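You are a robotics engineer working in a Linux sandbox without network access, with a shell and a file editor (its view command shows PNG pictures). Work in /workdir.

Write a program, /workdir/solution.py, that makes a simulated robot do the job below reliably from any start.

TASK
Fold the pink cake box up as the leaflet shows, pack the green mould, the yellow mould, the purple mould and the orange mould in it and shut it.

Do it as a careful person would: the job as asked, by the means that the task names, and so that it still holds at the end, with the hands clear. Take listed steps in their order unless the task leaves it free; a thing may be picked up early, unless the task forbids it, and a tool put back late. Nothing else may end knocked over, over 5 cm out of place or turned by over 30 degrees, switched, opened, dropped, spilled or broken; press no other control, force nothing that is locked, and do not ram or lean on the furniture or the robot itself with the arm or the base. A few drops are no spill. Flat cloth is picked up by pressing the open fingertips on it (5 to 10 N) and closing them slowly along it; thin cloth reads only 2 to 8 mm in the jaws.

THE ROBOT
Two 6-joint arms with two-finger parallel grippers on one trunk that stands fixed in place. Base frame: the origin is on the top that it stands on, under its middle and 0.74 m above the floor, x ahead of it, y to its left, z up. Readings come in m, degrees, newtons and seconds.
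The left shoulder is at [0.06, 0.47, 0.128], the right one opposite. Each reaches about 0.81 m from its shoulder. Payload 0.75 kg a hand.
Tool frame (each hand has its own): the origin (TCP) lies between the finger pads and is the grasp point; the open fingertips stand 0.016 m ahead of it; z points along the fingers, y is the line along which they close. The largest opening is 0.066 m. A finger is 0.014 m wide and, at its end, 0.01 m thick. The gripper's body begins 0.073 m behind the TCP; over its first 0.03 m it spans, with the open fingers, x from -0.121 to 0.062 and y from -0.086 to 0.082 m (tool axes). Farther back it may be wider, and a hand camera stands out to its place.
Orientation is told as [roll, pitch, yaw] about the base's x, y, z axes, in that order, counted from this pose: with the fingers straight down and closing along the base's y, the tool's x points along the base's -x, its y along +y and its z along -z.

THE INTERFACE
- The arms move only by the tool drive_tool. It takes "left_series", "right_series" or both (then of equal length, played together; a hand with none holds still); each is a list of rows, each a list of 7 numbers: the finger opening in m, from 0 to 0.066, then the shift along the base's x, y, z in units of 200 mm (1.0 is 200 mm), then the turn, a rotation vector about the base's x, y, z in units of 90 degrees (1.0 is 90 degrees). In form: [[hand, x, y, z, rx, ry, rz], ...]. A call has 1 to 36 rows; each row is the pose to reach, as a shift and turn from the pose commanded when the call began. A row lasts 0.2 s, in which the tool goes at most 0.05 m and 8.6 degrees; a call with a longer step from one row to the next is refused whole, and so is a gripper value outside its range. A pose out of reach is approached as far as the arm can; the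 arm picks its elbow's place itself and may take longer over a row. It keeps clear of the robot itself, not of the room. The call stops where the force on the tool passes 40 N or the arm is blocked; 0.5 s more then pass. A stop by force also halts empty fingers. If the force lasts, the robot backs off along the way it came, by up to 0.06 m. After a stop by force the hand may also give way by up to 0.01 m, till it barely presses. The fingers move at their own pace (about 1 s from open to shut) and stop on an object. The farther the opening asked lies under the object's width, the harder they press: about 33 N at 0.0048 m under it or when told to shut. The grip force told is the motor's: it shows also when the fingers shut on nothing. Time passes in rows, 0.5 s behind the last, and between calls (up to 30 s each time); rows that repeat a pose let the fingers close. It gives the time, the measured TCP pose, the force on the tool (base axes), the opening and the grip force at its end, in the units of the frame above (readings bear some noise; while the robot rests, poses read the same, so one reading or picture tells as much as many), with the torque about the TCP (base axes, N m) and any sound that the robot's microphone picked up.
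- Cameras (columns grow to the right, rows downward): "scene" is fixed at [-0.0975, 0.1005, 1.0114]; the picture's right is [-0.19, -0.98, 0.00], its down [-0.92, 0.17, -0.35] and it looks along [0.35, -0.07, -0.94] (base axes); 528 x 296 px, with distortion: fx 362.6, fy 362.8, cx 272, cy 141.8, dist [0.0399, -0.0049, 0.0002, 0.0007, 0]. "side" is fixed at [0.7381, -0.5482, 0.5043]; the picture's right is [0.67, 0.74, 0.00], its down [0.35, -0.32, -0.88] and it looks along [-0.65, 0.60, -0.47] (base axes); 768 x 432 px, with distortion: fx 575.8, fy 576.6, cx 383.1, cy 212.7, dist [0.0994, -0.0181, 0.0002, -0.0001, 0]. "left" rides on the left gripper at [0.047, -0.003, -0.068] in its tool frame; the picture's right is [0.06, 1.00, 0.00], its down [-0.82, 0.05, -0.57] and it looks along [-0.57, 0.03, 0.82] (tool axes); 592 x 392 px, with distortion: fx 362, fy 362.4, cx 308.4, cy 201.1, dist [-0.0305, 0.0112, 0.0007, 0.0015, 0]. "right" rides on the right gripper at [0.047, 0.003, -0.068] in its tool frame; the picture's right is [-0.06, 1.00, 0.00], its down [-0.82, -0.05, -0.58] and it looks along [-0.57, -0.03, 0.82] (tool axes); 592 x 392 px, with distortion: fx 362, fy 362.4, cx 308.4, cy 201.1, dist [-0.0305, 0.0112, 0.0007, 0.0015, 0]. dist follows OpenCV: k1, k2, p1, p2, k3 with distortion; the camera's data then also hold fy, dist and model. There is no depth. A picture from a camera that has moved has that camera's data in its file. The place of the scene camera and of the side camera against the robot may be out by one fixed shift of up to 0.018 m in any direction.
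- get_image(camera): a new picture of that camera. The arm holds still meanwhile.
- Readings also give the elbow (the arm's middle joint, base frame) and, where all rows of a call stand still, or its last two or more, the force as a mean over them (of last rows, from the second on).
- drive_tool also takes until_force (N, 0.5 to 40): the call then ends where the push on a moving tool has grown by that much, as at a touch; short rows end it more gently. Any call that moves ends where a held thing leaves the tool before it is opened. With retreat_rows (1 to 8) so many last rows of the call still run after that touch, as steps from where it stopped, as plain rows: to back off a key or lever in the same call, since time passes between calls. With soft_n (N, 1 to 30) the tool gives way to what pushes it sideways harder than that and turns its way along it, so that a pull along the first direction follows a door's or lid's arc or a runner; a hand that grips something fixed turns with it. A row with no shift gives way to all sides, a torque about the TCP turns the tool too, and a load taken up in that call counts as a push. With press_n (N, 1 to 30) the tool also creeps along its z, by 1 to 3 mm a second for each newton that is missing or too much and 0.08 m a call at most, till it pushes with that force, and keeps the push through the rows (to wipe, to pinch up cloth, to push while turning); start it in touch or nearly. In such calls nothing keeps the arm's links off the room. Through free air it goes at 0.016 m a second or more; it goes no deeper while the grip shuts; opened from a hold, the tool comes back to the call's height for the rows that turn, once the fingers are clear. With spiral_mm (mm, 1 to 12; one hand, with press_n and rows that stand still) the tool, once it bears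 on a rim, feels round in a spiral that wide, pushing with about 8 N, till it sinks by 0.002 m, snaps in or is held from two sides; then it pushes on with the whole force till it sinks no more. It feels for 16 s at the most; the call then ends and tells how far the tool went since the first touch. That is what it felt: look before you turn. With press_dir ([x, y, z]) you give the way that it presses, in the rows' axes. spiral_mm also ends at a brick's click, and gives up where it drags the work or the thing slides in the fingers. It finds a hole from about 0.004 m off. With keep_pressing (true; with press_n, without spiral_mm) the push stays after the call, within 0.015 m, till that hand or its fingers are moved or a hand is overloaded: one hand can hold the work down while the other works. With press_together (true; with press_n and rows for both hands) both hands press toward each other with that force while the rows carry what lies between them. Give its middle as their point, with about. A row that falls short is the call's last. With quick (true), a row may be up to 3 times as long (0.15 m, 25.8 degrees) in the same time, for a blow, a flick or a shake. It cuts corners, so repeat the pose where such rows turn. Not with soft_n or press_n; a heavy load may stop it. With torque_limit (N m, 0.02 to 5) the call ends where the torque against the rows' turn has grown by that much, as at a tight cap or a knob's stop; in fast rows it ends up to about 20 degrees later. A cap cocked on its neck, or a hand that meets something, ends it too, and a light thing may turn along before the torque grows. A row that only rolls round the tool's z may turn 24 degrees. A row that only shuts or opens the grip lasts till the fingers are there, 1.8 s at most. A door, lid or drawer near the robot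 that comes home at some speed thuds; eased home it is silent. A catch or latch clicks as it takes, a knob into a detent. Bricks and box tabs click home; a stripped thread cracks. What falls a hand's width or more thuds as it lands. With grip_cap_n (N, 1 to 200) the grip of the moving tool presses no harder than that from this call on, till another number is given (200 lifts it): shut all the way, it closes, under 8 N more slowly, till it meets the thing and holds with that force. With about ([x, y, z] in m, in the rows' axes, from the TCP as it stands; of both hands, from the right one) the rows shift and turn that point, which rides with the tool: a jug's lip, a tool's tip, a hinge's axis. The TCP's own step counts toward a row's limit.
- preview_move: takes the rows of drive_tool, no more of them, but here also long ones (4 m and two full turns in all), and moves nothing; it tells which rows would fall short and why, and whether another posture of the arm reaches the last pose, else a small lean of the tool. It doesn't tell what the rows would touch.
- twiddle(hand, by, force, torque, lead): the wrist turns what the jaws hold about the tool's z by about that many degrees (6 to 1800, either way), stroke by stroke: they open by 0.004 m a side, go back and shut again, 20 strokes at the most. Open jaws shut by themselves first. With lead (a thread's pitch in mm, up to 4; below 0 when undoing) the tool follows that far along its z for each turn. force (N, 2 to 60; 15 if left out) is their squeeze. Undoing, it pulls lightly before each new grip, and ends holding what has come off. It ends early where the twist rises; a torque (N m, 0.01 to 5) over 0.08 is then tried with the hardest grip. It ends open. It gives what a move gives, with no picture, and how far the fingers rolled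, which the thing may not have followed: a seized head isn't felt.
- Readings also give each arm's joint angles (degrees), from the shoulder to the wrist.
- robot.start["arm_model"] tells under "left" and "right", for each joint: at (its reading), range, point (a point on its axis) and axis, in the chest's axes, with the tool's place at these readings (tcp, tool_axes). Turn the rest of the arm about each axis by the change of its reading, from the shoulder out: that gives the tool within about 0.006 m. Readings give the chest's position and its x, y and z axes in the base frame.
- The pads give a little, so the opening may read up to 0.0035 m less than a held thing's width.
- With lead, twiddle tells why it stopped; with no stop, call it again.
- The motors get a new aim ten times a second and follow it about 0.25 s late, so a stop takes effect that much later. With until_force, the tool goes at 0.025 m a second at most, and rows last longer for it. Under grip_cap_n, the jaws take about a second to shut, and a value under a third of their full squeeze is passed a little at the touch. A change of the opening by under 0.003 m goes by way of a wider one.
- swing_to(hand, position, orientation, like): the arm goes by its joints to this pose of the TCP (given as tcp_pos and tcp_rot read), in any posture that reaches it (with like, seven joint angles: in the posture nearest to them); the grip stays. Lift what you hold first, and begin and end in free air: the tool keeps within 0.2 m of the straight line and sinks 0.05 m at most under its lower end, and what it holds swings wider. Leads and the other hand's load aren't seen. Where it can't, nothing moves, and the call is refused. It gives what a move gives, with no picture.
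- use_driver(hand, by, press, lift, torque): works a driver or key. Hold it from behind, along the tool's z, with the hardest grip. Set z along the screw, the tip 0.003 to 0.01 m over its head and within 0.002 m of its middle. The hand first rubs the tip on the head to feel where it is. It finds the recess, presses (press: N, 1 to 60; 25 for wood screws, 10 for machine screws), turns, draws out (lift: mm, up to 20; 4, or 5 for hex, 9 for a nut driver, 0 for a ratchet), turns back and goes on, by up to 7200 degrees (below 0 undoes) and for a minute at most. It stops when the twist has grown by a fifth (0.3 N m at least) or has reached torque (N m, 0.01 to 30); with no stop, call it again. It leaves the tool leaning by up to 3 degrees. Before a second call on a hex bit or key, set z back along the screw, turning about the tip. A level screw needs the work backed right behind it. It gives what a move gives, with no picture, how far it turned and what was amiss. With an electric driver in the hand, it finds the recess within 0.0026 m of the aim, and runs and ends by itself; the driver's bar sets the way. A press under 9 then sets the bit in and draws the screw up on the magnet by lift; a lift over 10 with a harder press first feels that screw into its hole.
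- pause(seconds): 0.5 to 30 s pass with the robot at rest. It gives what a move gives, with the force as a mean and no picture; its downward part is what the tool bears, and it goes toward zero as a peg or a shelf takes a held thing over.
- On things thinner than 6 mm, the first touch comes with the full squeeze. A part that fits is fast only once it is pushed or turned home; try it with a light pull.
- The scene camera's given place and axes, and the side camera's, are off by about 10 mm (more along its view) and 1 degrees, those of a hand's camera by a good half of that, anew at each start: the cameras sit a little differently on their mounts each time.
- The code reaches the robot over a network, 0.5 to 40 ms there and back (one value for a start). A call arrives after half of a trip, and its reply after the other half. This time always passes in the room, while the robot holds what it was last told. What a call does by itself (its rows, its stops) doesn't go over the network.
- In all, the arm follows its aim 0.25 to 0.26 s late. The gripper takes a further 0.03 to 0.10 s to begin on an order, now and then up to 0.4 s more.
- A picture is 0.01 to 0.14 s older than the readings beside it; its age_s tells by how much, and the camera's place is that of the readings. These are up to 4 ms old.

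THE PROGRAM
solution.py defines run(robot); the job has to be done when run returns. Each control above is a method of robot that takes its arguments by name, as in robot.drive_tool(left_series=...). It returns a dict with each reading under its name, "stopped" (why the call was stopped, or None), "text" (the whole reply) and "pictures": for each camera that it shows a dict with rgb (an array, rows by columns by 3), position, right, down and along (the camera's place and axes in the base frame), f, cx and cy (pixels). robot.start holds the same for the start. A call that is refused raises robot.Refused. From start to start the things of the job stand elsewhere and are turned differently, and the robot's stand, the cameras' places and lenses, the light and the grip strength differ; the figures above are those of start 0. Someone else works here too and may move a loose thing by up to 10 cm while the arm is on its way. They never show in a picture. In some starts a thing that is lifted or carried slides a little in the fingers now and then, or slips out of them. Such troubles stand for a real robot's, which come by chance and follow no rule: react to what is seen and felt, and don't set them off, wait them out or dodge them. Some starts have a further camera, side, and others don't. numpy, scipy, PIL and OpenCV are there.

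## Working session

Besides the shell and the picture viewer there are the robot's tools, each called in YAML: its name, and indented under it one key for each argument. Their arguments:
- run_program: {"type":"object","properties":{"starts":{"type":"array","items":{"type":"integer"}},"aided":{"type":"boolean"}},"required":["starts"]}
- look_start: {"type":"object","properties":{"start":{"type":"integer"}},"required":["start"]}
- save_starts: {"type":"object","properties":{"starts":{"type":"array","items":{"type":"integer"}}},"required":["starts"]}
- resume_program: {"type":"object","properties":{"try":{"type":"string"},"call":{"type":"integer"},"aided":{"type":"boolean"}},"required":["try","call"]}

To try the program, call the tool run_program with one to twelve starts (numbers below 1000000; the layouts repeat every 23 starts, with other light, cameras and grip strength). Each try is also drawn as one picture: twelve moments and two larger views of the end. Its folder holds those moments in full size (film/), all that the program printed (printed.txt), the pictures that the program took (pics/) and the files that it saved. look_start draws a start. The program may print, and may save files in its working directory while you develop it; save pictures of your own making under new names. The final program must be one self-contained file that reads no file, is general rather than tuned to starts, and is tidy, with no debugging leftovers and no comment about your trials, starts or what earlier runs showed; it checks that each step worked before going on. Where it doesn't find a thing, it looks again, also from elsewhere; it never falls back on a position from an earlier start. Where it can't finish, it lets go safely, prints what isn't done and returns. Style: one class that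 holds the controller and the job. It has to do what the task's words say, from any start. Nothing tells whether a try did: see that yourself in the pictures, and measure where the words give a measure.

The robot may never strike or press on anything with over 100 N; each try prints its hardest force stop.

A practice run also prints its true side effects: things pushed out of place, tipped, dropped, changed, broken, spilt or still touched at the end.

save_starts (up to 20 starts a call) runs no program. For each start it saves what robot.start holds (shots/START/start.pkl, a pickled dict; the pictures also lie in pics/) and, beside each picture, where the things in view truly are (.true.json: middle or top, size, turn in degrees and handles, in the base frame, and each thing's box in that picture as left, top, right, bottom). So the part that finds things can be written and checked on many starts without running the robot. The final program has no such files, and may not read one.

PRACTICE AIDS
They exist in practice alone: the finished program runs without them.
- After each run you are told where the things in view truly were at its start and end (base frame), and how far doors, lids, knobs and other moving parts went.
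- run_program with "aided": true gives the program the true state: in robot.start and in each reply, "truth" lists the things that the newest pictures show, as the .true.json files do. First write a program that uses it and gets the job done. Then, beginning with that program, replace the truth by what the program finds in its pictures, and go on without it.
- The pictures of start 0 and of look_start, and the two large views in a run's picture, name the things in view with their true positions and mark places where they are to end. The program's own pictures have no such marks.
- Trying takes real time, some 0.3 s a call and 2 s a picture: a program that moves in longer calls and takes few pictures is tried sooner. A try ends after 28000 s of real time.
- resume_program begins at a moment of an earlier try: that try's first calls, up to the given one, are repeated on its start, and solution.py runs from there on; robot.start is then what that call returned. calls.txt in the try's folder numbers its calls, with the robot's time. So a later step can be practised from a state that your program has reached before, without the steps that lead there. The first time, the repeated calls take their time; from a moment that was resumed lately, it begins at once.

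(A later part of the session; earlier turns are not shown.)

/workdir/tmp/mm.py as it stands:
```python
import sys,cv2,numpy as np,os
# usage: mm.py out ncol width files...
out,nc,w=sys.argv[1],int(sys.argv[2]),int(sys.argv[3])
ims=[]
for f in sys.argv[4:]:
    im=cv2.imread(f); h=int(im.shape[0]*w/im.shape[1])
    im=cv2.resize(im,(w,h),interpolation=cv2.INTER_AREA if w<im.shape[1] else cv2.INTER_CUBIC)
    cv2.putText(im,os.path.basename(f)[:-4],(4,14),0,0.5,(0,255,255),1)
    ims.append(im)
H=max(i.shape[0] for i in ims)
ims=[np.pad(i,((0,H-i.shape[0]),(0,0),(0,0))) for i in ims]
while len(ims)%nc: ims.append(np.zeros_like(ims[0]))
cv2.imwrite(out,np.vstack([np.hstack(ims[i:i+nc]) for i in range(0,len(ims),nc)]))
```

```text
start 351: the program ran to its end; ended at 982 s after 395 calls; force stops 0; side effects: none; picture: runs/084_start351/film.png
truly, at the start (base frame, m): pink cake box middle [0.188, -0.077, 0.002], turned 118.0 degrees; mould middle [0.248, 0.32, 0.02], turned -177.0 degrees; pink cake box inside top [0.184, -0.079, 0.003], turned 118.0 degrees; mould middle [0.164, 0.315, 0.02], turned -170.0 degrees; mould middle [0.253, 0.236, 0.02], turned -163.0 degrees; mould middle [0.169, 0.231, 0.02], turned -156.0 degrees; small white board middle [0.209, 0.276, 0.005], turned -177.0 degrees; pink cake box left inner wall middle [0.28, -0.252, 0.002], turned to 0.0 degrees (shut 90.0, open 0.0); pink cake box left wall top middle [0.266, -0.225, 0.002], turned to 0.0 degrees (shut 90.0, open 0.0); pink cake box left outer wall middle [0.251, -0.198, 0.002], turned to -0.0 degrees (shut 90.0, open 0.0); pink cake box left front ear middle [0.319, -0.153, 0.002], turned to -0.0 degrees (shut 90.0, open 0.0); pink cake box left back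 ear middle [0.176, -0.228, 0.002], turned to 0.0 degrees (shut 90.0, open 0.0); pink cake box left lid wing middle [0.098, -0.257, 0.002], turned to 0.0 degrees (shut 90.0, open 0.0); pink cake box right front ear middle [0.199, 0.075, 0.002], turned to -0.0 degrees (shut 90.0, open 0.0)
truly, at the end (base frame, m): pink cake box middle [0.242, 0.031, 0.002], turned 92.0 degrees; mould middle [0.227, -0.035, 0.013], turned -179.0 degrees; pink cake box inside top [0.238, 0.03, 0.003], turned 92.0 degrees; mould middle [0.229, 0.008, 0.013], turned -168.0 degrees; mould middle [0.226, 0.052, 0.013], turned -161.0 degrees; small white board middle [0.208, 0.275, 0.005], turned -177.0 degrees; pink cake box right wall top middle [0.238, 0.136, 0.058], turned to 85.6 degrees (shut 90.0, open 0.0); pink cake box right front ear middle [0.269, 0.137, 0.029], turned to 89.5 degrees (shut 90.0, open 0.0); pink cake box right outer wall middle [0.238, 0.139, 0.03], turned to 89.5 degrees (shut 90.0, open 0.0); pink cake box right inner wall middle [0.238, 0.132, 0.031], turned to 93.6 degrees (shut 90.0, open 0.0); pink cake box right lid wing middle [0.238, 0.127, 0.035], turned to 91.6 degrees (shut 90.0, open 0.0); pink cake box left wall top middle [0.246, -0.075, 0.058], turned to 87.8 degrees (shut 90.0, open 0.0); pink cake box left front ear middle [0.277, -0.073, 0.029], turned to 89.5 degrees (shut 90.0, open 0.0); pink cake box left outer wall middle [0.246, -0.078, 0.03], turned to 89.5 degrees (shut 90.0, open 0.0); pink cake box left inner wall middle [0.246, -0.071, 0.03], turned to 91.5 degrees (shut 90.0, open 0.0); pink cake box left lid wing middle [0.245, -0.066, 0.035], turned to 91.8 degrees (shut 90.0, open 0.0)
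truly, parts that move: pink cake box left inner wall turns from 90 (shut) to 0 (open) degrees: 0 at the start, 0 to 110.8 on the way, 91.5 at the end; pink cake box left wall top turns from 90 (shut) to 0 (open) degrees: 0 at the start, 0 to 98.5 on the way, 87.8 at the end; pink cake box left outer wall turns from 90 (shut) to 0 (open) degrees: -0 at the start, -0 to 90.8 on the way, 89.5 at the end; pink cake box left front ear turns from 90 (shut) to 0 (open) degrees: -0 at the start, -25.1 to 166.3 on the way, 89.5 at the end; pink cake box left back ear turns from 90 (shut) to 0 (open) degrees: 0 at the start, -39.6 to 145.8 on the way, 89.5 at the end; pink cake box left lid wing turns from 90 (shut) to 0 (open) degrees: 0 at the start, 0 to 159.2 on the way, 91.8 at the end; pink cake box right front ear turns from 90 (shut) to 0 (open) degrees: -0 at the start, -25.1 to 157.8 on the way, 89.5 at the end; pink cake box back wall turns from 90 (shut) to 0 (open) degrees: -0 at the start, -0.1 to 156.5 on the way, 91.4 at the end
The box is packed and shut.

start 352: the program ran to its end; ended at 989 s after 400 calls; force stops 0; side effects: none; picture: runs/084_start352/film.png
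truly, at the start (base frame, m): pink cake box middle [0.22, -0.085, 0.002], turned 117.0 degrees; mould middle [0.264, 0.313, 0.02], turned 45.0 degrees; pink cake box inside top [0.216, -0.087, 0.003], turned 117.0 degrees; mould middle [0.323, 0.372, 0.02], turned 52.0 degrees; mould middle [0.205, 0.373, 0.02], turned 59.0 degrees; mould middle [0.264, 0.432, 0.02], turned 66.0 degrees; pink cake box left inner wall middle [0.309, -0.263, 0.002], turned to 0.0 degrees (shut 90.0, open 0.0); pink cake box left wall top middle [0.295, -0.235, 0.002], turned to 0.0 degrees (shut 90.0, open 0.0); small white board middle [0.264, 0.373, 0.005], turned 45.0 degrees; pink cake box left outer wall middle [0.281, -0.207, 0.002], turned to -0.0 degrees (shut 90.0, open 0.0); pink cake box left back ear middle [0.205, -0.236, 0.002], turned to 0.0 degrees (shut 90.0, open 0.0); pink cake box left front ear middle [0.349, -0.164, 0.002], turned to -0.0 degrees (shut 90.0, open 0.0); pink cake box left lid wing middle [0.127, -0.264, 0.002], turned to 0.0 degrees (shut 90.0, open 0.0)
truly, at the end (base frame, m): pink cake box middle [0.266, 0.024, 0.002], turned 90.0 degrees; mould middle [0.249, -0.039, 0.013], turned 68.0 degrees; pink cake box inside top [0.262, 0.024, 0.003], turned 90.0 degrees; mould middle [0.247, 0.006, 0.013], turned 54.0 degrees; mould middle [0.25, 0.05, 0.013], turned 59.0 degrees; mould middle [0.252, 0.093, 0.013], turned 64.0 degrees; small white board middle [0.264, 0.373, 0.005], turned 45.0 degrees; pink cake box right wall top middle [0.267, 0.129, 0.058], turned to 85.6 degrees (shut 90.0, open 0.0); pink cake box right front ear middle [0.298, 0.129, 0.029], turned to 89.5 degrees (shut 90.0, open 0.0); pink cake box right outer wall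 middle [0.267, 0.133, 0.03], turned to 89.5 degrees (shut 90.0, open 0.0); pink cake box right inner wall middle [0.267, 0.126, 0.031], turned to 93.7 degrees (shut 90.0, open 0.0); pink cake box right lid wing middle [0.266, 0.121, 0.035], turned to 91.6 degrees (shut 90.0, open 0.0); pink cake box right back ear middle [0.237, 0.13, 0.028], turned to 89.5 degrees (shut 90.0, open 0.0); pink cake box left wall top middle [0.265, -0.081, 0.058], turned to 87.0 degrees (shut 90.0, open 0.0); pink cake box left front ear middle [0.296, -0.081, 0.029], turned to 89.5 degrees (shut 90.0, open 0.0); pink cake box left outer wall middle [0.265, -0.084, 0.03], turned to 89.5 degrees (shut 90.0, open 0.0)
truly, parts that move: pink cake box left inner wall turns from 90 (shut) to 0 (open) degrees: 0 at the start, 0 to 110.8 on the way, 92.2 at the end; pink cake box left wall top turns from 90 (shut) to 0 (open) degrees: 0 at the start, 0 to 98.9 on the way, 87 at the end; pink cake box left outer wall turns from 90 (shut) to 0 (open) degrees: -0 at the start, -0 to 90.7 on the way, 89.5 at the end; pink cake box left back ear turns from 90 (shut) to 0 (open) degrees: 0 at the start, -38.4 to 143.5 on the way, 89.5 at the end; pink cake box left front ear turns from 90 (shut) to 0 (open) degrees: -0 at the start, -26.9 to 157.9 on the way, 89.5 at the end; pink cake box left lid wing turns from 90 (shut) to 0 (open) degrees: 0 at the start, 0 to 156.1 on the way, 92 at the end; pink cake box back wall turns from 90 (shut) to 0 (open) degrees: -0 at the start, -0.2 to 155.7 on the way, 91.4 at the end; pink cake box lid turns from 90 (shut) to 0 (open) degrees: -0 at the start, -9.4 to 91.2 on the way, 91.1 at the end
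The box is packed and shut.

start 353: the program ran to its end; ended at 1026 s after 395 calls; force stops 0; side effects: none; picture: runs/084_start353/film.png
truly, at the start (base frame, m): pink cake box middle [0.189, -0.118, 0.002], turned 89.0 degrees; mould middle [0.048, 0.302, 0.02], turned -117.0 degrees; pink cake box inside top [0.185, -0.118, 0.003], turned 89.0 degrees; mould middle [0.01, 0.227, 0.02], turned -110.0 degrees; mould middle [0.123, 0.264, 0.02], turned -103.0 degrees; mould middle [0.085, 0.189, 0.02], turned -96.0 degrees; pink cake box left front ear middle [0.267, -0.248, 0.002], turned to -0.0 degrees (shut 90.0, open 0.0); pink cake box left inner wall middle [0.185, -0.317, 0.002], turned to 0.0 degrees (shut 90.0, open 0.0); pink cake box left wall top middle [0.186, -0.286, 0.002], turned to 0.0 degrees (shut 90.0, open 0.0); pink cake box left outer wall middle [0.186, -0.254, 0.002], turned to -0.0 degrees (shut 90.0, open 0.0); pink cake box left back ear middle [0.106, -0.245, 0.002], turned to 0.0 degrees (shut 90.0, open 0.0); pink cake box front wall middle [0.271, -0.119, 0.002], turned to -0.0 degrees (shut 90.0, open 0.0); small white board middle [0.067, 0.245, 0.005], turned -117.0 degrees
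truly, at the end (base frame, m): pink cake box middle [0.241, 0.031, 0.002], turned 92.0 degrees; mould middle [0.226, -0.034, 0.013], turned -24.0 degrees; pink cake box inside top [0.237, 0.031, 0.003], turned 92.0 degrees; mould middle [0.231, 0.01, 0.013], turned -17.0 degrees; mould middle [0.232, 0.055, 0.013], turned -101.0 degrees; mould middle [0.229, 0.101, 0.013], turned 173.0 degrees; pink cake box right wall top middle [0.237, 0.136, 0.058], turned to 84.4 degrees (shut 90.0, open 0.0); pink cake box right front ear middle [0.268, 0.137, 0.029], turned to 89.5 degrees (shut 90.0, open 0.0); pink cake box right outer wall middle [0.237, 0.139, 0.03], turned to 89.5 degrees (shut 90.0, open 0.0); pink cake box right inner wall middle [0.237, 0.132, 0.031], turned to 94.9 degrees (shut 90.0, open 0.0); pink cake box right lid wing middle [0.237, 0.127, 0.035], turned to 92.0 degrees (shut 90.0, open 0.0); pink cake box right back ear middle [0.208, 0.135, 0.028], turned to 89.5 degrees (shut 90.0, open 0.0); small white board middle [0.067, 0.243, 0.005], turned -118.0 degrees; pink cake box left wall top middle [0.245, -0.074, 0.058], turned to 86.4 degrees (shut 90.0, open 0.0); pink cake box left front ear middle [0.276, -0.073, 0.029], turned to 89.5 degrees (shut 90.0, open 0.0); pink cake box left outer wall middle [0.245, -0.078, 0.03], turned to 89.5 degrees (shut 90.0, open 0.0)
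truly, parts that move: pink cake box left front ear turns from 90 (shut) to 0 (open) degrees: -0 at the start, -26.7 to 159.2 on the way, 89.5 at the end; pink cake box left inner wall turns from 90 (shut) to 0 (open) degrees: 0 at the start, 0 to 112.3 on the way, 92.8 at the end; pink cake box left wall top turns from 90 (shut) to 0 (open) degrees: 0 at the start, 0 to 98.9 on the way, 86.4 at the end; pink cake box left outer wall turns from 90 (shut) to 0 (open) degrees: -0 at the start, -0 to 90.7 on the way, 89.5 at the end; pink cake box left back ear turns from 90 (shut) to 0 (open) degrees: 0 at the start, -40.7 to 146.9 on the way, 89.5 at the end; pink cake box front wall turns from 90 (shut) to 0 (open) degrees: -0 at the start, -0 to 147.5 on the way, 88.7 at the end; pink cake box left lid wing turns from 90 (shut) to 0 (open) degrees: 0 at the start, 0 to 159.1 on the way, 93 at the end; pink cake box back wall turns from 90 (shut) to 0 (open) degrees: -0 at the start, -0 to 156.7 on the way, 91.4 at the end
The box is packed and shut.

start 354: the program ran to its end; ended at 678 s after 259 calls; force stops 1, the hardest at 40 N; side effects: cake box front is still touched; cake box right side is still touched; picture: runs/084_start354/film.png
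truly, at the start (base frame, m): pink cake box middle [0.29, 0.056, 0.002], turned 105.0 degrees; mould middle [0.124, 0.333, 0.021], turned -166.0 degrees; pink cake box inside top [0.287, 0.055, 0.003], turned 105.0 degrees; mould middle [0.042, 0.313, 0.021], turned -159.0 degrees; mould middle [0.143, 0.251, 0.021], turned -152.0 degrees; mould middle [0.062, 0.231, 0.021], turned -145.0 degrees; pink cake box right inner wall middle [0.239, 0.248, 0.002], turned to 0.0 degrees (shut 90.0, open 0.0); pink cake box right front ear middle [0.335, 0.201, 0.002], turned to -0.0 degrees (shut 90.0, open 0.0); pink cake box right wall top middle [0.247, 0.218, 0.002], turned to -0.0 degrees (shut 90.0, open 0.0); pink cake box right outer wall middle [0.255, 0.188, 0.002], turned to -0.0 degrees (shut 90.0, open 0.0); small white board middle [0.093, 0.282, 0.005], turned -166.0 degrees; pink cake box right back ear middle [0.179, 0.159, 0.002], turned to 0.0 degrees (shut 90.0, open 0.0); pink cake box left inner wall middle [0.342, -0.136, 0.002], turned to -0.0 degrees (shut 90.0, open 0.0); pink cake box front wall middle [0.369, 0.077, 0.002], turned to -0.0 degrees (shut 90.0, open 0.0); pink cake box left wall top middle [0.334, -0.106, 0.002], turned to -0.0 degrees (shut 90.0, open 0.0); pink cake box right lid wing middle [0.102, 0.127, 0.002], turned to 0.0 degrees (shut 90.0, open 0.0)
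truly, at the end (base frame, m): pink cake box middle [0.166, -0.082, 0.002], turned -172.0 degrees; mould middle [0.124, 0.332, 0.02], turned -167.0 degrees; pink cake box inside top [0.166, -0.086, 0.003], turned -172.0 degrees; mould middle [0.042, 0.313, 0.02], turned -160.0 degrees; mould middle [0.143, 0.251, 0.02], turned -153.0 degrees; mould middle [0.062, 0.231, 0.02], turned -146.0 degrees; pink cake box right front ear middle [0.055, -0.067, 0.029], turned to 84.0 degrees (shut 90.0, open 0.0); pink cake box front wall middle [0.158, -0.028, 0.029], turned to 88.0 degrees (shut 90.0, open 0.0); pink cake box right outer wall middle [0.037, -0.101, 0.02], turned to 41.3 degrees (shut 90.0, open 0.0); pink cake box right back ear middle [0.063, -0.129, 0.029], turned to 82.4 degrees (shut 90.0, open 0.0); pink cake box right wall top middle [0.016, -0.104, 0.042], turned to 29.1 degrees (shut 90.0, open 0.0); pink cake box right inner wall middle [0.006, -0.105, 0.071], turned to 1.5 degrees (shut 90.0, open 0.0); pink cake box back wall middle [0.173, -0.137, 0.03], turned to 87.3 degrees (shut 90.0, open 0.0); pink cake box right lid wing middle [0.058, -0.157, 0.111], turned to 0.8 degrees (shut 90.0, open 0.0); pink cake box lid middle [0.174, -0.14, 0.11], turned to 0.7 degrees (shut 90.0, open 0.0); pink cake box left front ear middle [0.265, -0.036, 0.029], turned to 88.5 degrees (shut 90.0, open 0.0)
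truly, parts that move: pink cake box right inner wall turns from 90 (shut) to 0 (open) degrees: 0 at the start, 0 to 13.7 on the way, 1.5 at the end; pink cake box right front ear turns from 90 (shut) to 0 (open) degrees: -0 at the start, -27.8 to 154.6 on the way, 84 at the end; pink cake box right wall top turns from 90 (shut) to 0 (open) degrees: -0 at the start, -0 to 64.7 on the way, 29.1 at the end; pink cake box right outer wall turns from 90 (shut) to 0 (open) degrees: -0 at the start, -0 to 90.5 on the way, 41.3 at the end; pink cake box right back ear turns from 90 (shut) to 0 (open) degrees: 0 at the start, -53.6 to 143.9 on the way, 82.4 at the end; pink cake box left inner wall turns from 90 (shut) to 0 (open) degrees: -0 at the start, -13.7 to 19.8 on the way, 1.1 at the end; pink cake box front wall turns from 90 (shut) to 0 (open) degrees: -0 at the start, -0 to 147.8 on the way, 88 at the end; pink cake box left wall top turns from 90 (shut) to 0 (open) degrees: -0 at the start, -0 to 12.4 on the way, 4.7 at the end
Trouble with getting the side flap- raised: stopped in row 16 (right hand): the force on the tool passed its limit at 40 N (the readings are from after the stop); the commanded pose is now the measured one
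Trouble with getting the side wall- locked: the right arm has no room
Trouble with letting go: row 1 steps farther than a row can; nothing moved
Trouble with letting go: row 1 steps farther than a row can; nothing moved
Trouble with letting go: row 1 steps farther than a row can; nothing moved
Trouble with parking: row 1 steps farther than a row can; nothing moved
Trouble with parking: row 1 steps farther than a row can; nothing moved
Trouble with parking: row 1 steps farther than a row can; nothing moved
Trouble with going on: row 1 steps farther than a row can; nothing moved
Trouble with drawing back: row 1 steps farther than a row can; nothing moved
Trouble with letting go: row 1 steps farther than a row can; nothing moved
Trouble with letting go: row 1 steps farther than a row can; nothing moved
Trouble with letting go: row 1 steps farther than a row can; nothing moved
Trouble with parking: row 1 steps farther than a row can; nothing moved
Trouble with parking: row 1 steps farther than a row can; nothing moved
Trouble with parking: row 1 steps farther than a row can; nothing moved
Not done: the side wall- locked, the side wall+ locked, the green mould packed, the yellow mould packed, the purple mould packed, the orange mould packed, the tuck flap folded, the wing+ folded, the wing- folded, the lid shut.

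start 357: the program ran to its end; ended at 1049 s after 399 calls; force stops 0; side effects: none; picture: runs/084_start357/film.png
truly, at the start (base frame, m): pink cake box middle [0.156, -0.022, 0.002], turned 106.0 degrees; mould middle [0.108, 0.334, 0.021], turned 173.0 degrees; pink cake box inside top [0.152, -0.023, 0.003], turned 106.0 degrees; mould middle [0.024, 0.344, 0.021], turned -180.0 degrees; mould middle [0.098, 0.251, 0.021], turned -173.0 degrees; mould middle [0.014, 0.261, 0.021], turned -166.0 degrees; pink cake box left inner wall middle [0.209, -0.214, 0.002], turned to -0.0 degrees (shut 90.0, open 0.0); pink cake box left wall top middle [0.201, -0.184, 0.002], turned to -0.0 degrees (shut 90.0, open 0.0); small white board middle [0.061, 0.298, 0.006], turned 173.0 degrees; pink cake box right front ear middle [0.199, 0.123, 0.002], turned to -0.0 degrees (shut 90.0, open 0.0); pink cake box left front ear middle [0.268, -0.124, 0.002], turned to 0.0 degrees (shut 90.0, open 0.0); pink cake box right inner wall middle [0.102, 0.169, 0.002], turned to -0.0 degrees (shut 90.0, open 0.0); pink cake box left outer wall middle [0.192, -0.154, 0.002], turned to -0.0 degrees (shut 90.0, open 0.0); pink cake box right wall top middle [0.111, 0.14, 0.002], turned to -0.0 degrees (shut 90.0, open 0.0); pink cake box right outer wall middle [0.119, 0.109, 0.002], turned to 0.0 degrees (shut 90.0, open 0.0)
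truly, at the end (base frame, m): pink cake box middle [0.188, 0.044, 0.002], turned 88.0 degrees; mould middle [0.171, -0.02, 0.013], turned -127.0 degrees; pink cake box inside top [0.184, 0.045, 0.003], turned 88.0 degrees; mould middle [0.17, 0.025, 0.013], turned -96.0 degrees; mould middle [0.175, 0.069, 0.013], turned -175.0 degrees; mould middle [0.175, 0.116, 0.013], turned -137.0 degrees; pink cake box right wall top middle [0.191, 0.15, 0.058], turned to 85.4 degrees (shut 90.0, open 0.0); pink cake box right front ear middle [0.223, 0.149, 0.029], turned to 89.5 degrees (shut 90.0, open 0.0); pink cake box right outer wall middle [0.191, 0.153, 0.03], turned to 89.5 degrees (shut 90.0, open 0.0); pink cake box right inner wall middle [0.191, 0.146, 0.031], turned to 94.3 degrees (shut 90.0, open 0.0); pink cake box right lid wing middle [0.191, 0.141, 0.035], turned to 92.4 degrees (shut 90.0, open 0.0); pink cake box right back ear middle [0.161, 0.15, 0.028], turned to 89.5 degrees (shut 90.0, open 0.0); small white board middle [0.06, 0.297, 0.005], turned 172.0 degrees; pink cake box left wall top middle [0.185, -0.061, 0.058], turned to 86.2 degrees (shut 90.0, open 0.0); pink cake box left front ear middle [0.217, -0.061, 0.029], turned to 89.5 degrees (shut 90.0, open 0.0); pink cake box left outer wall middle [0.185, -0.064, 0.03], turned to 89.5 degrees (shut 90.0, open 0.0)
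truly, parts that move: pink cake box left inner wall turns from 90 (shut) to 0 (open) degrees: -0 at the start, -0 to 111.3 on the way, 93 at the end; pink cake box left wall top turns from 90 (shut) to 0 (open) degrees: -0 at the start, -0 to 98.7 on the way, 86.2 at the end; pink cake box right front ear turns from 90 (shut) to 0 (open) degrees: -0 at the start, -25.5 to 160.1 on the way, 89.5 at the end; pink cake box left front ear turns from 90 (shut) to 0 (open) degrees: 0 at the start, -25.5 to 167.3 on the way, 89.5 at the end; pink cake box right inner wall turns from 90 (shut) to 0 (open) degrees: -0 at the start, -0.1 to 111.8 on the way, 94.3 at the end; pink cake box left outer wall turns from 90 (shut) to 0 (open) degrees: -0 at the start, -0.1 to 90.9 on the way, 89.5 at the end; pink cake box right wall top turns from 90 (shut) to 0 (open) degrees: -0 at the start, -0 to 99 on the way, 85.4 at the end; pink cake box right outer wall turns from 90 (shut) to 0 (open) degrees: 0 at the start, 0 to 90.8 on the way, 89.5 at the end
The box is packed and shut.

start 358: the program ran to its end; ended at 1030 s after 400 calls; force stops 0; side effects: none; picture: runs/084_start358/film.png
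truly, at the start (base frame, m): pink cake box middle [0.189, -0.049, 0.002], turned 67.0 degrees; mould middle [0.214, 0.351, 0.02], turned -142.0 degrees; pink cake box inside top [0.185, -0.047, 0.003], turned 67.0 degrees; mould middle [0.148, 0.299, 0.02], turned -135.0 degrees; mould middle [0.266, 0.285, 0.02], turned -128.0 degrees; mould middle [0.2, 0.233, 0.02], turned -121.0 degrees; small white board middle [0.207, 0.292, 0.005], turned -142.0 degrees; pink cake box right inner wall middle [0.268, 0.133, 0.002], turned to 0.0 degrees (shut 90.0, open 0.0); pink cake box left front ear middle [0.212, -0.199, 0.002], turned to -0.0 degrees (shut 90.0, open 0.0); pink cake box right wall top middle [0.256, 0.105, 0.002], turned to 0.0 degrees (shut 90.0, open 0.0); pink cake box right outer wall middle [0.243, 0.076, 0.002], turned to -0.0 degrees (shut 90.0, open 0.0); pink cake box right back ear middle [0.166, 0.101, 0.002], turned to 0.0 degrees (shut 90.0, open 0.0); pink cake box left inner wall middle [0.11, -0.231, 0.002], turned to 0.0 degrees (shut 90.0, open 0.0); pink cake box left wall top middle [0.122, -0.203, 0.002], turned to 0.0 degrees (shut 90.0, open 0.0); pink cake box right lid wing middle [0.086, 0.124, 0.002], turned to 0.0 degrees (shut 90.0, open 0.0); pink cake box right front ear middle [0.314, 0.037, 0.002], turned to -0.0 degrees (shut 90.0, open 0.0)
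truly, at the end (base frame, m): pink cake box middle [0.263, 0.027, 0.002], turned 89.0 degrees; mould middle [0.24, -0.037, 0.013], turned -152.0 degrees; pink cake box inside top [0.259, 0.027, 0.003], turned 89.0 degrees; mould middle [0.245, 0.006, 0.013], turned -136.0 degrees; mould middle [0.248, 0.049, 0.013], turned -128.0 degrees; mould middle [0.25, 0.093, 0.013], turned -143.0 degrees; small white board middle [0.206, 0.292, 0.005], turned -142.0 degrees; pink cake box right wall top middle [0.264, 0.132, 0.058], turned to 85.7 degrees (shut 90.0, open 0.0); pink cake box right front ear middle [0.295, 0.131, 0.029], turned to 89.5 degrees (shut 90.0, open 0.0); pink cake box right outer wall middle [0.264, 0.135, 0.03], turned to 89.5 degrees (shut 90.0, open 0.0); pink cake box right inner wall middle [0.264, 0.128, 0.031], turned to 94.1 degrees (shut 90.0, open 0.0); pink cake box right lid wing middle [0.264, 0.123, 0.035], turned to 91.3 degrees (shut 90.0, open 0.0); pink cake box right back ear middle [0.235, 0.132, 0.028], turned to 89.5 degrees (shut 90.0, open 0.0); pink cake box left wall top middle [0.261, -0.079, 0.058], turned to 82.6 degrees (shut 90.0, open 0.0); pink cake box left front ear middle [0.292, -0.079, 0.029], turned to 89.5 degrees (shut 90.0, open 0.0); pink cake box left outer wall middle [0.261, -0.082, 0.03], turned to 89.5 degrees (shut 90.0, open 0.0)
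truly, parts that move: pink cake box right inner wall turns from 90 (shut) to 0 (open) degrees: 0 at the start, 0 to 112.2 on the way, 94.1 at the end; pink cake box left front ear turns from 90 (shut) to 0 (open) degrees: -0 at the start, -25.4 to 156.5 on the way, 89.5 at the end; pink cake box right wall top turns from 90 (shut) to 0 (open) degrees: 0 at the start, 0 to 98.7 on the way, 85.7 at the end; pink cake box right outer wall turns from 90 (shut) to 0 (open) degrees: -0 at the start, -0 to 90.6 on the way, 89.5 at the end; pink cake box right back ear turns from 90 (shut) to 0 (open) degrees: 0 at the start, -57.3 to 147.4 on the way, 89.5 at the end; pink cake box left inner wall turns from 90 (shut) to 0 (open) degrees: 0 at the start, 0 to 112.1 on the way, 96.6 at the end; pink cake box left wall top turns from 90 (shut) to 0 (open) degrees: 0 at the start, 0 to 99 on the way, 82.6 at the end; pink cake box right lid wing turns from 90 (shut) to 0 (open) degrees: 0 at the start, 0 to 153.8 on the way, 91.3 at the end
The box is packed and shut.

start 361: the program ran to its end; ended at 1026 s after 400 calls; force stops 0; side effects: none; picture: runs/084_start361/film.png
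truly, at the start (base frame, m): pink cake box middle [0.166, -0.018, 0.002], turned 71.0 degrees; mould middle [0.0, 0.26, 0.02], turned -27.0 degrees; pink cake box inside top [0.163, -0.016, 0.003], turned 71.0 degrees; mould middle [0.074, 0.221, 0.02], turned -20.0 degrees; mould middle [0.039, 0.334, 0.02], turned -13.0 degrees; mould middle [0.113, 0.296, 0.02], turned -6.0 degrees; pink cake box right inner wall middle [0.231, 0.17, 0.002], turned to 0.0 degrees (shut 90.0, open 0.0); pink cake box left front ear middle [0.201, -0.165, 0.002], turned to -0.0 degrees (shut 90.0, open 0.0); pink cake box right wall top middle [0.221, 0.141, 0.002], turned to 0.0 degrees (shut 90.0, open 0.0); small white board middle [0.057, 0.278, 0.005], turned -27.0 degrees; pink cake box right outer wall middle [0.211, 0.111, 0.002], turned to -0.0 degrees (shut 90.0, open 0.0); pink cake box left inner wall middle [0.102, -0.205, 0.002], turned to 0.0 degrees (shut 90.0, open 0.0); pink cake box right front ear middle [0.285, 0.077, 0.002], turned to -0.0 degrees (shut 90.0, open 0.0); pink cake box right back ear middle [0.132, 0.13, 0.002], turned to 0.0 degrees (shut 90.0, open 0.0)
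truly, at the end (base frame, m): pink cake box middle [0.263, 0.023, 0.002], turned 89.0 degrees; mould middle [0.246, -0.04, 0.013], turned 58.0 degrees; pink cake box inside top [0.259, 0.023, 0.003], turned 89.0 degrees; mould middle [0.246, 0.004, 0.013], turned -19.0 degrees; mould middle [0.25, 0.046, 0.013], turned 74.0 degrees; mould middle [0.248, 0.09, 0.013], turned 25.0 degrees; pink cake box right wall top middle [0.264, 0.129, 0.058], turned to 85.6 degrees (shut 90.0, open 0.0); pink cake box right front ear middle [0.296, 0.128, 0.029], turned to 89.4 degrees (shut 90.0, open 0.0); pink cake box right outer wall middle [0.264, 0.132, 0.03], turned to 89.5 degrees (shut 90.0, open 0.0); pink cake box right inner wall middle [0.264, 0.125, 0.031], turned to 93.6 degrees (shut 90.0, open 0.0); pink cake box right lid wing middle [0.264, 0.12, 0.035], turned to 92.4 degrees (shut 90.0, open 0.0); pink cake box right back ear middle [0.235, 0.129, 0.028], turned to 89.5 degrees (shut 90.0, open 0.0); pink cake box left wall top middle [0.261, -0.082, 0.058], turned to 86.0 degrees (shut 90.0, open 0.0); small white board middle [0.056, 0.278, 0.005], turned -27.0 degrees; pink cake box left front ear middle [0.292, -0.082, 0.029], turned to 89.5 degrees (shut 90.0, open 0.0); pink cake box left outer wall middle [0.261, -0.085, 0.03], turned to 89.5 degrees (shut 90.0, open 0.0)
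truly, parts that move: pink cake box right inner wall turns from 90 (shut) to 0 (open) degrees: 0 at the start, 0 to 111.1 on the way, 93.6 at the end; pink cake box left front ear turns from 90 (shut) to 0 (open) degrees: -0 at the start, -27.4 to 159.4 on the way, 89.5 at the end; pink cake box right wall top turns from 90 (shut) to 0 (open) degrees: 0 at the start, 0 to 98.2 on the way, 85.6 at the end; pink cake box right outer wall turns from 90 (shut) to 0 (open) degrees: -0 at the start, -0 to 90.5 on the way, 89.5 at the end; pink cake box left inner wall turns from 90 (shut) to 0 (open) degrees: 0 at the start, 0 to 111.6 on the way, 93.3 at the end; pink cake box right front ear turns from 90 (shut) to 0 (open) degrees: -0 at the start, -27.4 to 155.2 on the way, 89.4 at the end; pink cake box right back ear turns from 90 (shut) to 0 (open) degrees: 0 at the start, -56.1 to 144.1 on the way, 89.5 at the end; pink cake box left wall top turns from 90 (shut) to 0 (open) degrees: 0 at the start, 0 to 98.5 on the way, 86 at the end
The box is packed and shut.

start 363: the program ran to its end; ended at 995 s after 400 calls; force stops 0; side effects: none; picture: runs/084_start363/film.png
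truly, at the start (base frame, m): pink cake box middle [0.268, 0.026, 0.002], turned 77.0 degrees; mould middle [0.207, 0.257, 0.02], turned 83.0 degrees; pink cake box inside top [0.264, 0.027, 0.003], turned 77.0 degrees; mould middle [0.218, 0.34, 0.02], turned 90.0 degrees; mould middle [0.124, 0.267, 0.02], turned 97.0 degrees; mould middle [0.134, 0.351, 0.02], turned 104.0 degrees; small white board middle [0.171, 0.304, 0.005], turned 83.0 degrees; pink cake box right inner wall middle [0.314, 0.219, 0.002], turned to 0.0 degrees (shut 90.0, open 0.0); pink cake box right wall top middle [0.307, 0.189, 0.002], turned to 0.0 degrees (shut 90.0, open 0.0); pink cake box right outer wall middle [0.299, 0.159, 0.002], turned to -0.0 degrees (shut 90.0, open 0.0); pink cake box left inner wall middle [0.222, -0.168, 0.002], turned to 0.0 degrees (shut 90.0, open 0.0); pink cake box right back ear middle [0.219, 0.169, 0.002], turned to 0.0 degrees (shut 90.0, open 0.0); pink cake box left front ear middle [0.317, -0.118, 0.002], turned to -0.0 degrees (shut 90.0, open 0.0); pink cake box right front ear middle [0.376, 0.132, 0.002], turned to -0.0 degrees (shut 90.0, open 0.0); pink cake box left wall top middle [0.229, -0.138, 0.002], turned to 0.0 degrees (shut 90.0, open 0.0); pink cake box right lid wing middle [0.136, 0.178, 0.002], turned to 0.0 degrees (shut 90.0, open 0.0)
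truly, at the end (base frame, m): pink cake box middle [0.268, 0.023, 0.002], turned 90.0 degrees; mould middle [0.25, -0.039, 0.013], turned 72.0 degrees; pink cake box inside top [0.264, 0.023, 0.003], turned 90.0 degrees; mould middle [0.252, 0.004, 0.013], turned 90.0 degrees; mould middle [0.256, 0.047, 0.013], turned 96.0 degrees; mould middle [0.255, 0.093, 0.013], turned 135.0 degrees; small white board middle [0.171, 0.304, 0.005], turned 83.0 degrees; pink cake box right wall top middle [0.267, 0.128, 0.058], turned to 85.4 degrees (shut 90.0, open 0.0); pink cake box right front ear middle [0.299, 0.128, 0.029], turned to 89.5 degrees (shut 90.0, open 0.0); pink cake box right outer wall middle [0.267, 0.131, 0.03], turned to 89.5 degrees (shut 90.0, open 0.0); pink cake box right inner wall middle [0.267, 0.124, 0.031], turned to 93.9 degrees (shut 90.0, open 0.0); pink cake box right lid wing middle [0.267, 0.119, 0.035], turned to 91.2 degrees (shut 90.0, open 0.0); pink cake box right back ear middle [0.238, 0.128, 0.028], turned to 89.5 degrees (shut 90.0, open 0.0); pink cake box left wall top middle [0.269, -0.082, 0.058], turned to 84.5 degrees (shut 90.0, open 0.0); pink cake box left front ear middle [0.3, -0.082, 0.029], turned to 89.5 degrees (shut 90.0, open 0.0); pink cake box left outer wall middle [0.269, -0.086, 0.03], turned to 89.5 degrees (shut 90.0, open 0.0)
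truly, parts that move: pink cake box right inner wall turns from 90 (shut) to 0 (open) degrees: 0 at the start, 0 to 111.6 on the way, 93.9 at the end; pink cake box right wall top turns from 90 (shut) to 0 (open) degrees: 0 at the start, 0 to 99 on the way, 85.4 at the end; pink cake box right outer wall turns from 90 (shut) to 0 (open) degrees: -0 at the start, -0 to 90.5 on the way, 89.5 at the end; pink cake box left inner wall turns from 90 (shut) to 0 (open) degrees: 0 at the start, 0 to 112.1 on the way, 94.8 at the end; pink cake box right back ear turns from 90 (shut) to 0 (open) degrees: 0 at the start, -56.1 to 145.1 on the way, 89.5 at the end; pink cake box left front ear turns from 90 (shut) to 0 (open) degrees: -0 at the start, -27.7 to 158.5 on the way, 89.5 at the end; pink cake box right front ear turns from 90 (shut) to 0 (open) degrees: -0 at the start, -27.7 to 157.7 on the way, 89.5 at the end; pink cake box left wall top turns from 90 (shut) to 0 (open) degrees: 0 at the start, 0 to 98.7 on the way, 84.5 at the end
The box is packed and shut.

start 365: the program ran to its end; ended at 1063 s after 402 calls; force stops 0; side effects: none; picture: runs/084_start365/film.png
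truly, at the start (base frame, m): pink cake box middle [0.209, -0.101, 0.002], turned 81.0 degrees; mould middle [0.012, 0.239, 0.02], turned -82.0 degrees; pink cake box inside top [0.205, -0.1, 0.003], turned 81.0 degrees; mould middle [0.024, 0.156, 0.02], turned -75.0 degrees; mould middle [0.095, 0.251, 0.02], turned -68.0 degrees; mould middle [0.107, 0.168, 0.02], turned -61.0 degrees; pink cake box right front ear middle [0.308, 0.014, 0.002], turned to -0.0 degrees (shut 90.0, open 0.0); pink cake box right outer wall middle [0.23, 0.034, 0.002], turned to -0.0 degrees (shut 90.0, open 0.0); pink cake box right wall top middle [0.235, 0.065, 0.002], turned to 0.0 degrees (shut 90.0, open 0.0); pink cake box right inner wall middle [0.239, 0.095, 0.002], turned to 0.0 degrees (shut 90.0, open 0.0); pink cake box front wall middle [0.29, -0.113, 0.002], turned to -0.0 degrees (shut 90.0, open 0.0); pink cake box right back ear middle [0.149, 0.038, 0.002], turned to 0.0 degrees (shut 90.0, open 0.0); pink cake box back wall middle [0.128, -0.088, 0.002], turned to -0.0 degrees (shut 90.0, open 0.0); pink cake box right lid wing middle [0.066, 0.04, 0.002], turned to 0.0 degrees (shut 90.0, open 0.0); pink cake box left front ear middle [0.269, -0.24, 0.002], turned to -0.0 degrees (shut 90.0, open 0.0); pink cake box lid middle [0.048, -0.076, 0.002], turned to -0.0 degrees (shut 90.0, open 0.0)
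truly, at the end (base frame, m): pink cake box middle [0.253, 0.025, 0.002], turned 90.0 degrees; mould middle [0.233, -0.039, 0.013], turned -22.0 degrees; pink cake box inside top [0.249, 0.025, 0.003], turned 90.0 degrees; mould middle [0.237, 0.005, 0.013], turned -15.0 degrees; mould middle [0.24, 0.048, 0.013], turned -68.0 degrees; mould middle [0.242, 0.093, 0.013], turned -152.0 degrees; pink cake box right wall top middle [0.253, 0.131, 0.058], turned to 86.8 degrees (shut 90.0, open 0.0); pink cake box right front ear middle [0.284, 0.131, 0.029], turned to 89.5 degrees (shut 90.0, open 0.0); pink cake box right outer wall middle [0.253, 0.134, 0.03], turned to 89.5 degrees (shut 90.0, open 0.0); pink cake box right inner wall middle [0.253, 0.127, 0.03], turned to 92.9 degrees (shut 90.0, open 0.0); pink cake box right lid wing middle [0.252, 0.121, 0.035], turned to 94.3 degrees (shut 90.0, open 0.0); pink cake box right back ear middle [0.223, 0.131, 0.028], turned to 89.5 degrees (shut 90.0, open 0.0); pink cake box left wall top middle [0.253, -0.08, 0.058], turned to 85.1 degrees (shut 90.0, open 0.0); pink cake box left front ear middle [0.284, -0.08, 0.029], turned to 89.5 degrees (shut 90.0, open 0.0); pink cake box left outer wall middle [0.253, -0.083, 0.03], turned to 89.5 degrees (shut 90.0, open 0.0); pink cake box left inner wall middle [0.253, -0.076, 0.031], turned to 94.2 degrees (shut 90.0, open 0.0)
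truly, parts that move: pink cake box right front ear turns from 90 (shut) to 0 (open) degrees: -0 at the start, -27.1 to 156 on the way, 89.5 at the end; pink cake box right outer wall turns from 90 (shut) to 0 (open) degrees: -0 at the start, -0 to 90.6 on the way, 89.5 at the end; pink cake box right wall top turns from 90 (shut) to 0 (open) degrees: 0 at the start, 0 to 98.5 on the way, 86.8 at the end; pink cake box right inner wall turns from 90 (shut) to 0 (open) degrees: 0 at the start, 0 to 110.9 on the way, 92.9 at the end; pink cake box front wall turns from 90 (shut) to 0 (open) degrees: -0 at the start, -0 to 147.6 on the way, 88.3 at the end; pink cake box right back ear turns from 90 (shut) to 0 (open) degrees: 0 at the start, -54.9 to 144.9 on the way, 89.5 at the end; pink cake box back wall turns from 90 (shut) to 0 (open) degrees: -0 at the start, -0.1 to 155.2 on the way, 91.4 at the end; pink cake box right lid wing turns from 90 (shut) to 0 (open) degrees: 0 at the start, 0 to 157.8 on the way, 94.3 at the end
The box is packed and shut.
```

View /workdir/runs/084_start354/film.png

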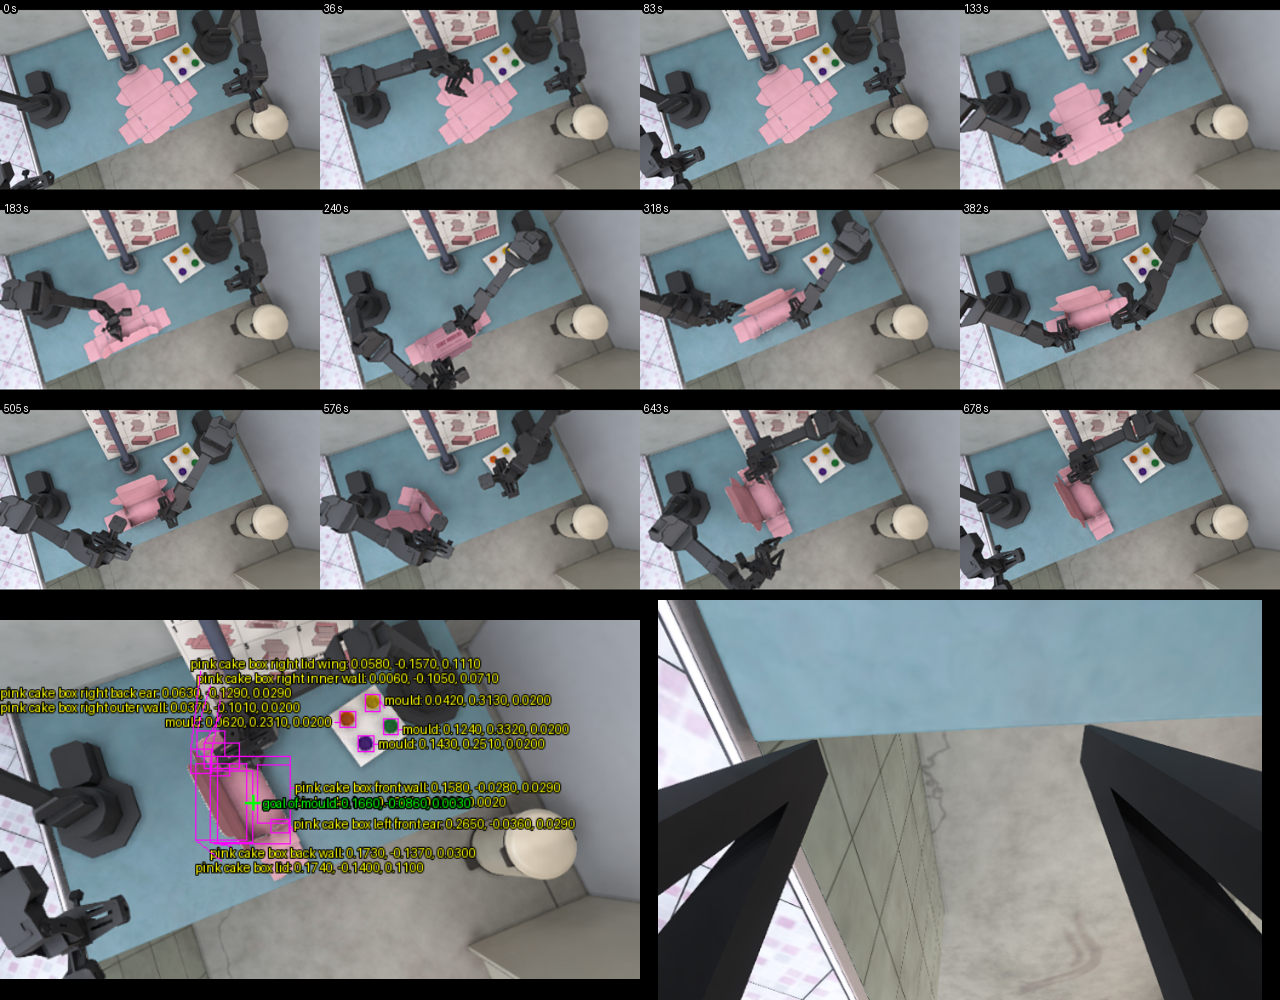

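```bash
cd /workdir/runs/084_start354; ls; ls film; ls pics/*.png | awk -F/ '{print $2}' | tr '\n' ' '; sed -n '150,262p' calls.txt | tr '\n' ';'
```

```text
calls.txt
film
film.png
pics
printed.txt
solution.py
00_0s.png
01_36s.png
02_83s.png
03_133s.png
04_183s.png
05_240s.png
06_318s.png
07_382s.png
08_505s.png
09_576s.png
10_643s.png
11_678s.png
000_left.png 000_right.png 000_scene.png 000_side.png 005_scene.png 008_right.png 010_right.png 013_right.png 015_right.png 018_right.png 020_right.png 023_right.png 025_right.png 028_right.png 032_left.png 034_left.png 037_left.png 039_left.png 042_left.png 044_left.png 047_left.png 049_left.png 052_left.png 054_scene.png 062_left.png 064_right.png 065_scene.png 072_left.png 075_right.png 076_scene.png 096_left.png 098_right.png 099_scene.png 116_left.png 117_scene.png 132_left.png 134_right.png 135_scene.png 143_right.png 144_scene.png 152_right.png 153_scene.png 160_right.png 161_scene.png 173_left.png 174_scene.png 181_left.png 182_scene.png 188_left.png 189_scene.png 198_left.png 199_scene.png 211_right.png 212_scene.png 232_left.png 234_right.png 235_scene.png 238_left.png 240_right.png 241_scene.png 243_left.png 245_right.png 246_scene.png 256_right.png 257_scene.png 262_right.png 263_scene.png 150 437.3 s drive_tool;151 437.4 s get_image;152 437.4 s get_image;153 443.8 s drive_tool;154 448.2 s drive_tool;155 451.7 s pause;156 453.6 s drive_tool;157 458.0 s drive_tool;158 458.0 s get_image;159 458.1 s get_image;160 463.9 s drive_tool;161 465.6 s drive_tool;162 466.9 s drive_tool;163 468.9 s drive_tool;164 472.6 s drive_tool;165 474.6 s drive_tool;166 475.3 s drive_tool;167 479.3 s drive_tool;168 479.4 s get_image;169 479.4 s get_image;170 482.7 s drive_tool;171 485.2 s drive_tool;172 486.1 s drive_tool;173 488.8 s drive_tool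;174 494.7 s drive_tool;175 495.8 s drive_tool;176 497.4 s drive_tool;177 498.5 s drive_tool;178 501.6 s drive_tool;179 504.9 s drive_tool;180 504.9 s get_image;181 505.0 s get_image;182 510.0 s drive_tool;183 511.8 s drive_tool;184 513.1 s drive_tool;185 515.0 s drive_tool;186 518.7 s drive_tool;187 519.4 s swing_to;188 520.2 s swing_to;189 524.5 s drive_tool;190 525.5 s drive_tool;191 527.3 s drive_tool;192 528.3 s drive_tool;193 529.2 s drive_tool;194 530.6 s drive_tool;195 532.5 s drive_tool;196 533.4 s drive_tool;197 535.6 s drive_tool;198 539.5 s drive_tool;199 542.8 s drive_tool;200 542.8 s get_image;201 546.2 s drive_tool;202 546.2 s get_image;203 546.4 s get_image;204 575.5 s drive_tool;205 575.6 s get_image;206 577.8 s drive_tool;207 577.8 s get_image;208 577.9 s get_image;209 603.6 s drive_tool;210 603.6 s get_image;211 608.2 s drive_tool;212 608.2 s get_image;213 608.3 s get_image;214 643.5 s drive_tool;215 644.6 s drive_tool;216 646.4 s drive_tool;217 647.5 s drive_tool;218 648.7 s drive_tool;219 649.4 s swing_to;220 654.6 s drive_tool;221 654.6 s get_image;222 654.7 s get_image;223 661.9 s drive_tool;224 664.6 s drive_tool;225 666.0 s drive_tool;226 668.1 s drive_tool;227 668.1 s get_image;228 668.2 s get_image;229 673.1 s drive_tool;230 678.2 s drive_tool;
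```

```bash
cd /workdir/runs/084_start354; python3 /workdir/tmp/mm.py /workdir/tmp/m1.png 3 620 pics/198_left.png pics/199_scene.png pics/211_right.png pics/212_scene.png film/08_505s.png pics/232_left.png pics/234_right.png pics/235_scene.png pics/238_left.png; cat pics/211_right.json | head -50 | tr -d '\n ' ; echo; cat printed.txt | head -3
```

```text
{"position":[0.3993,-0.1765,0.3202],"right":[-0.7803,-0.6253,0.0114],"down":[-0.4212,0.539,0.7295],"along":[-0.4622,0.5645,-0.6839],"f":362.0,"cx":308.4,"cy":201.1,"fy":362.4,"dist":[-0.0305,0.0112,0.0007,0.0015,0],"model":"radial","age_s":0.083}
Trouble with getting the side flap- raised: stopped in row 16 (right hand): the force on the tool passed its limit at 40 N (the readings are from after the stop); the commanded pose is now the measured one
Trouble with getting the side wall- locked: the right arm has no room
Trouble with letting go: row 1 steps farther than a row can; nothing moved
```

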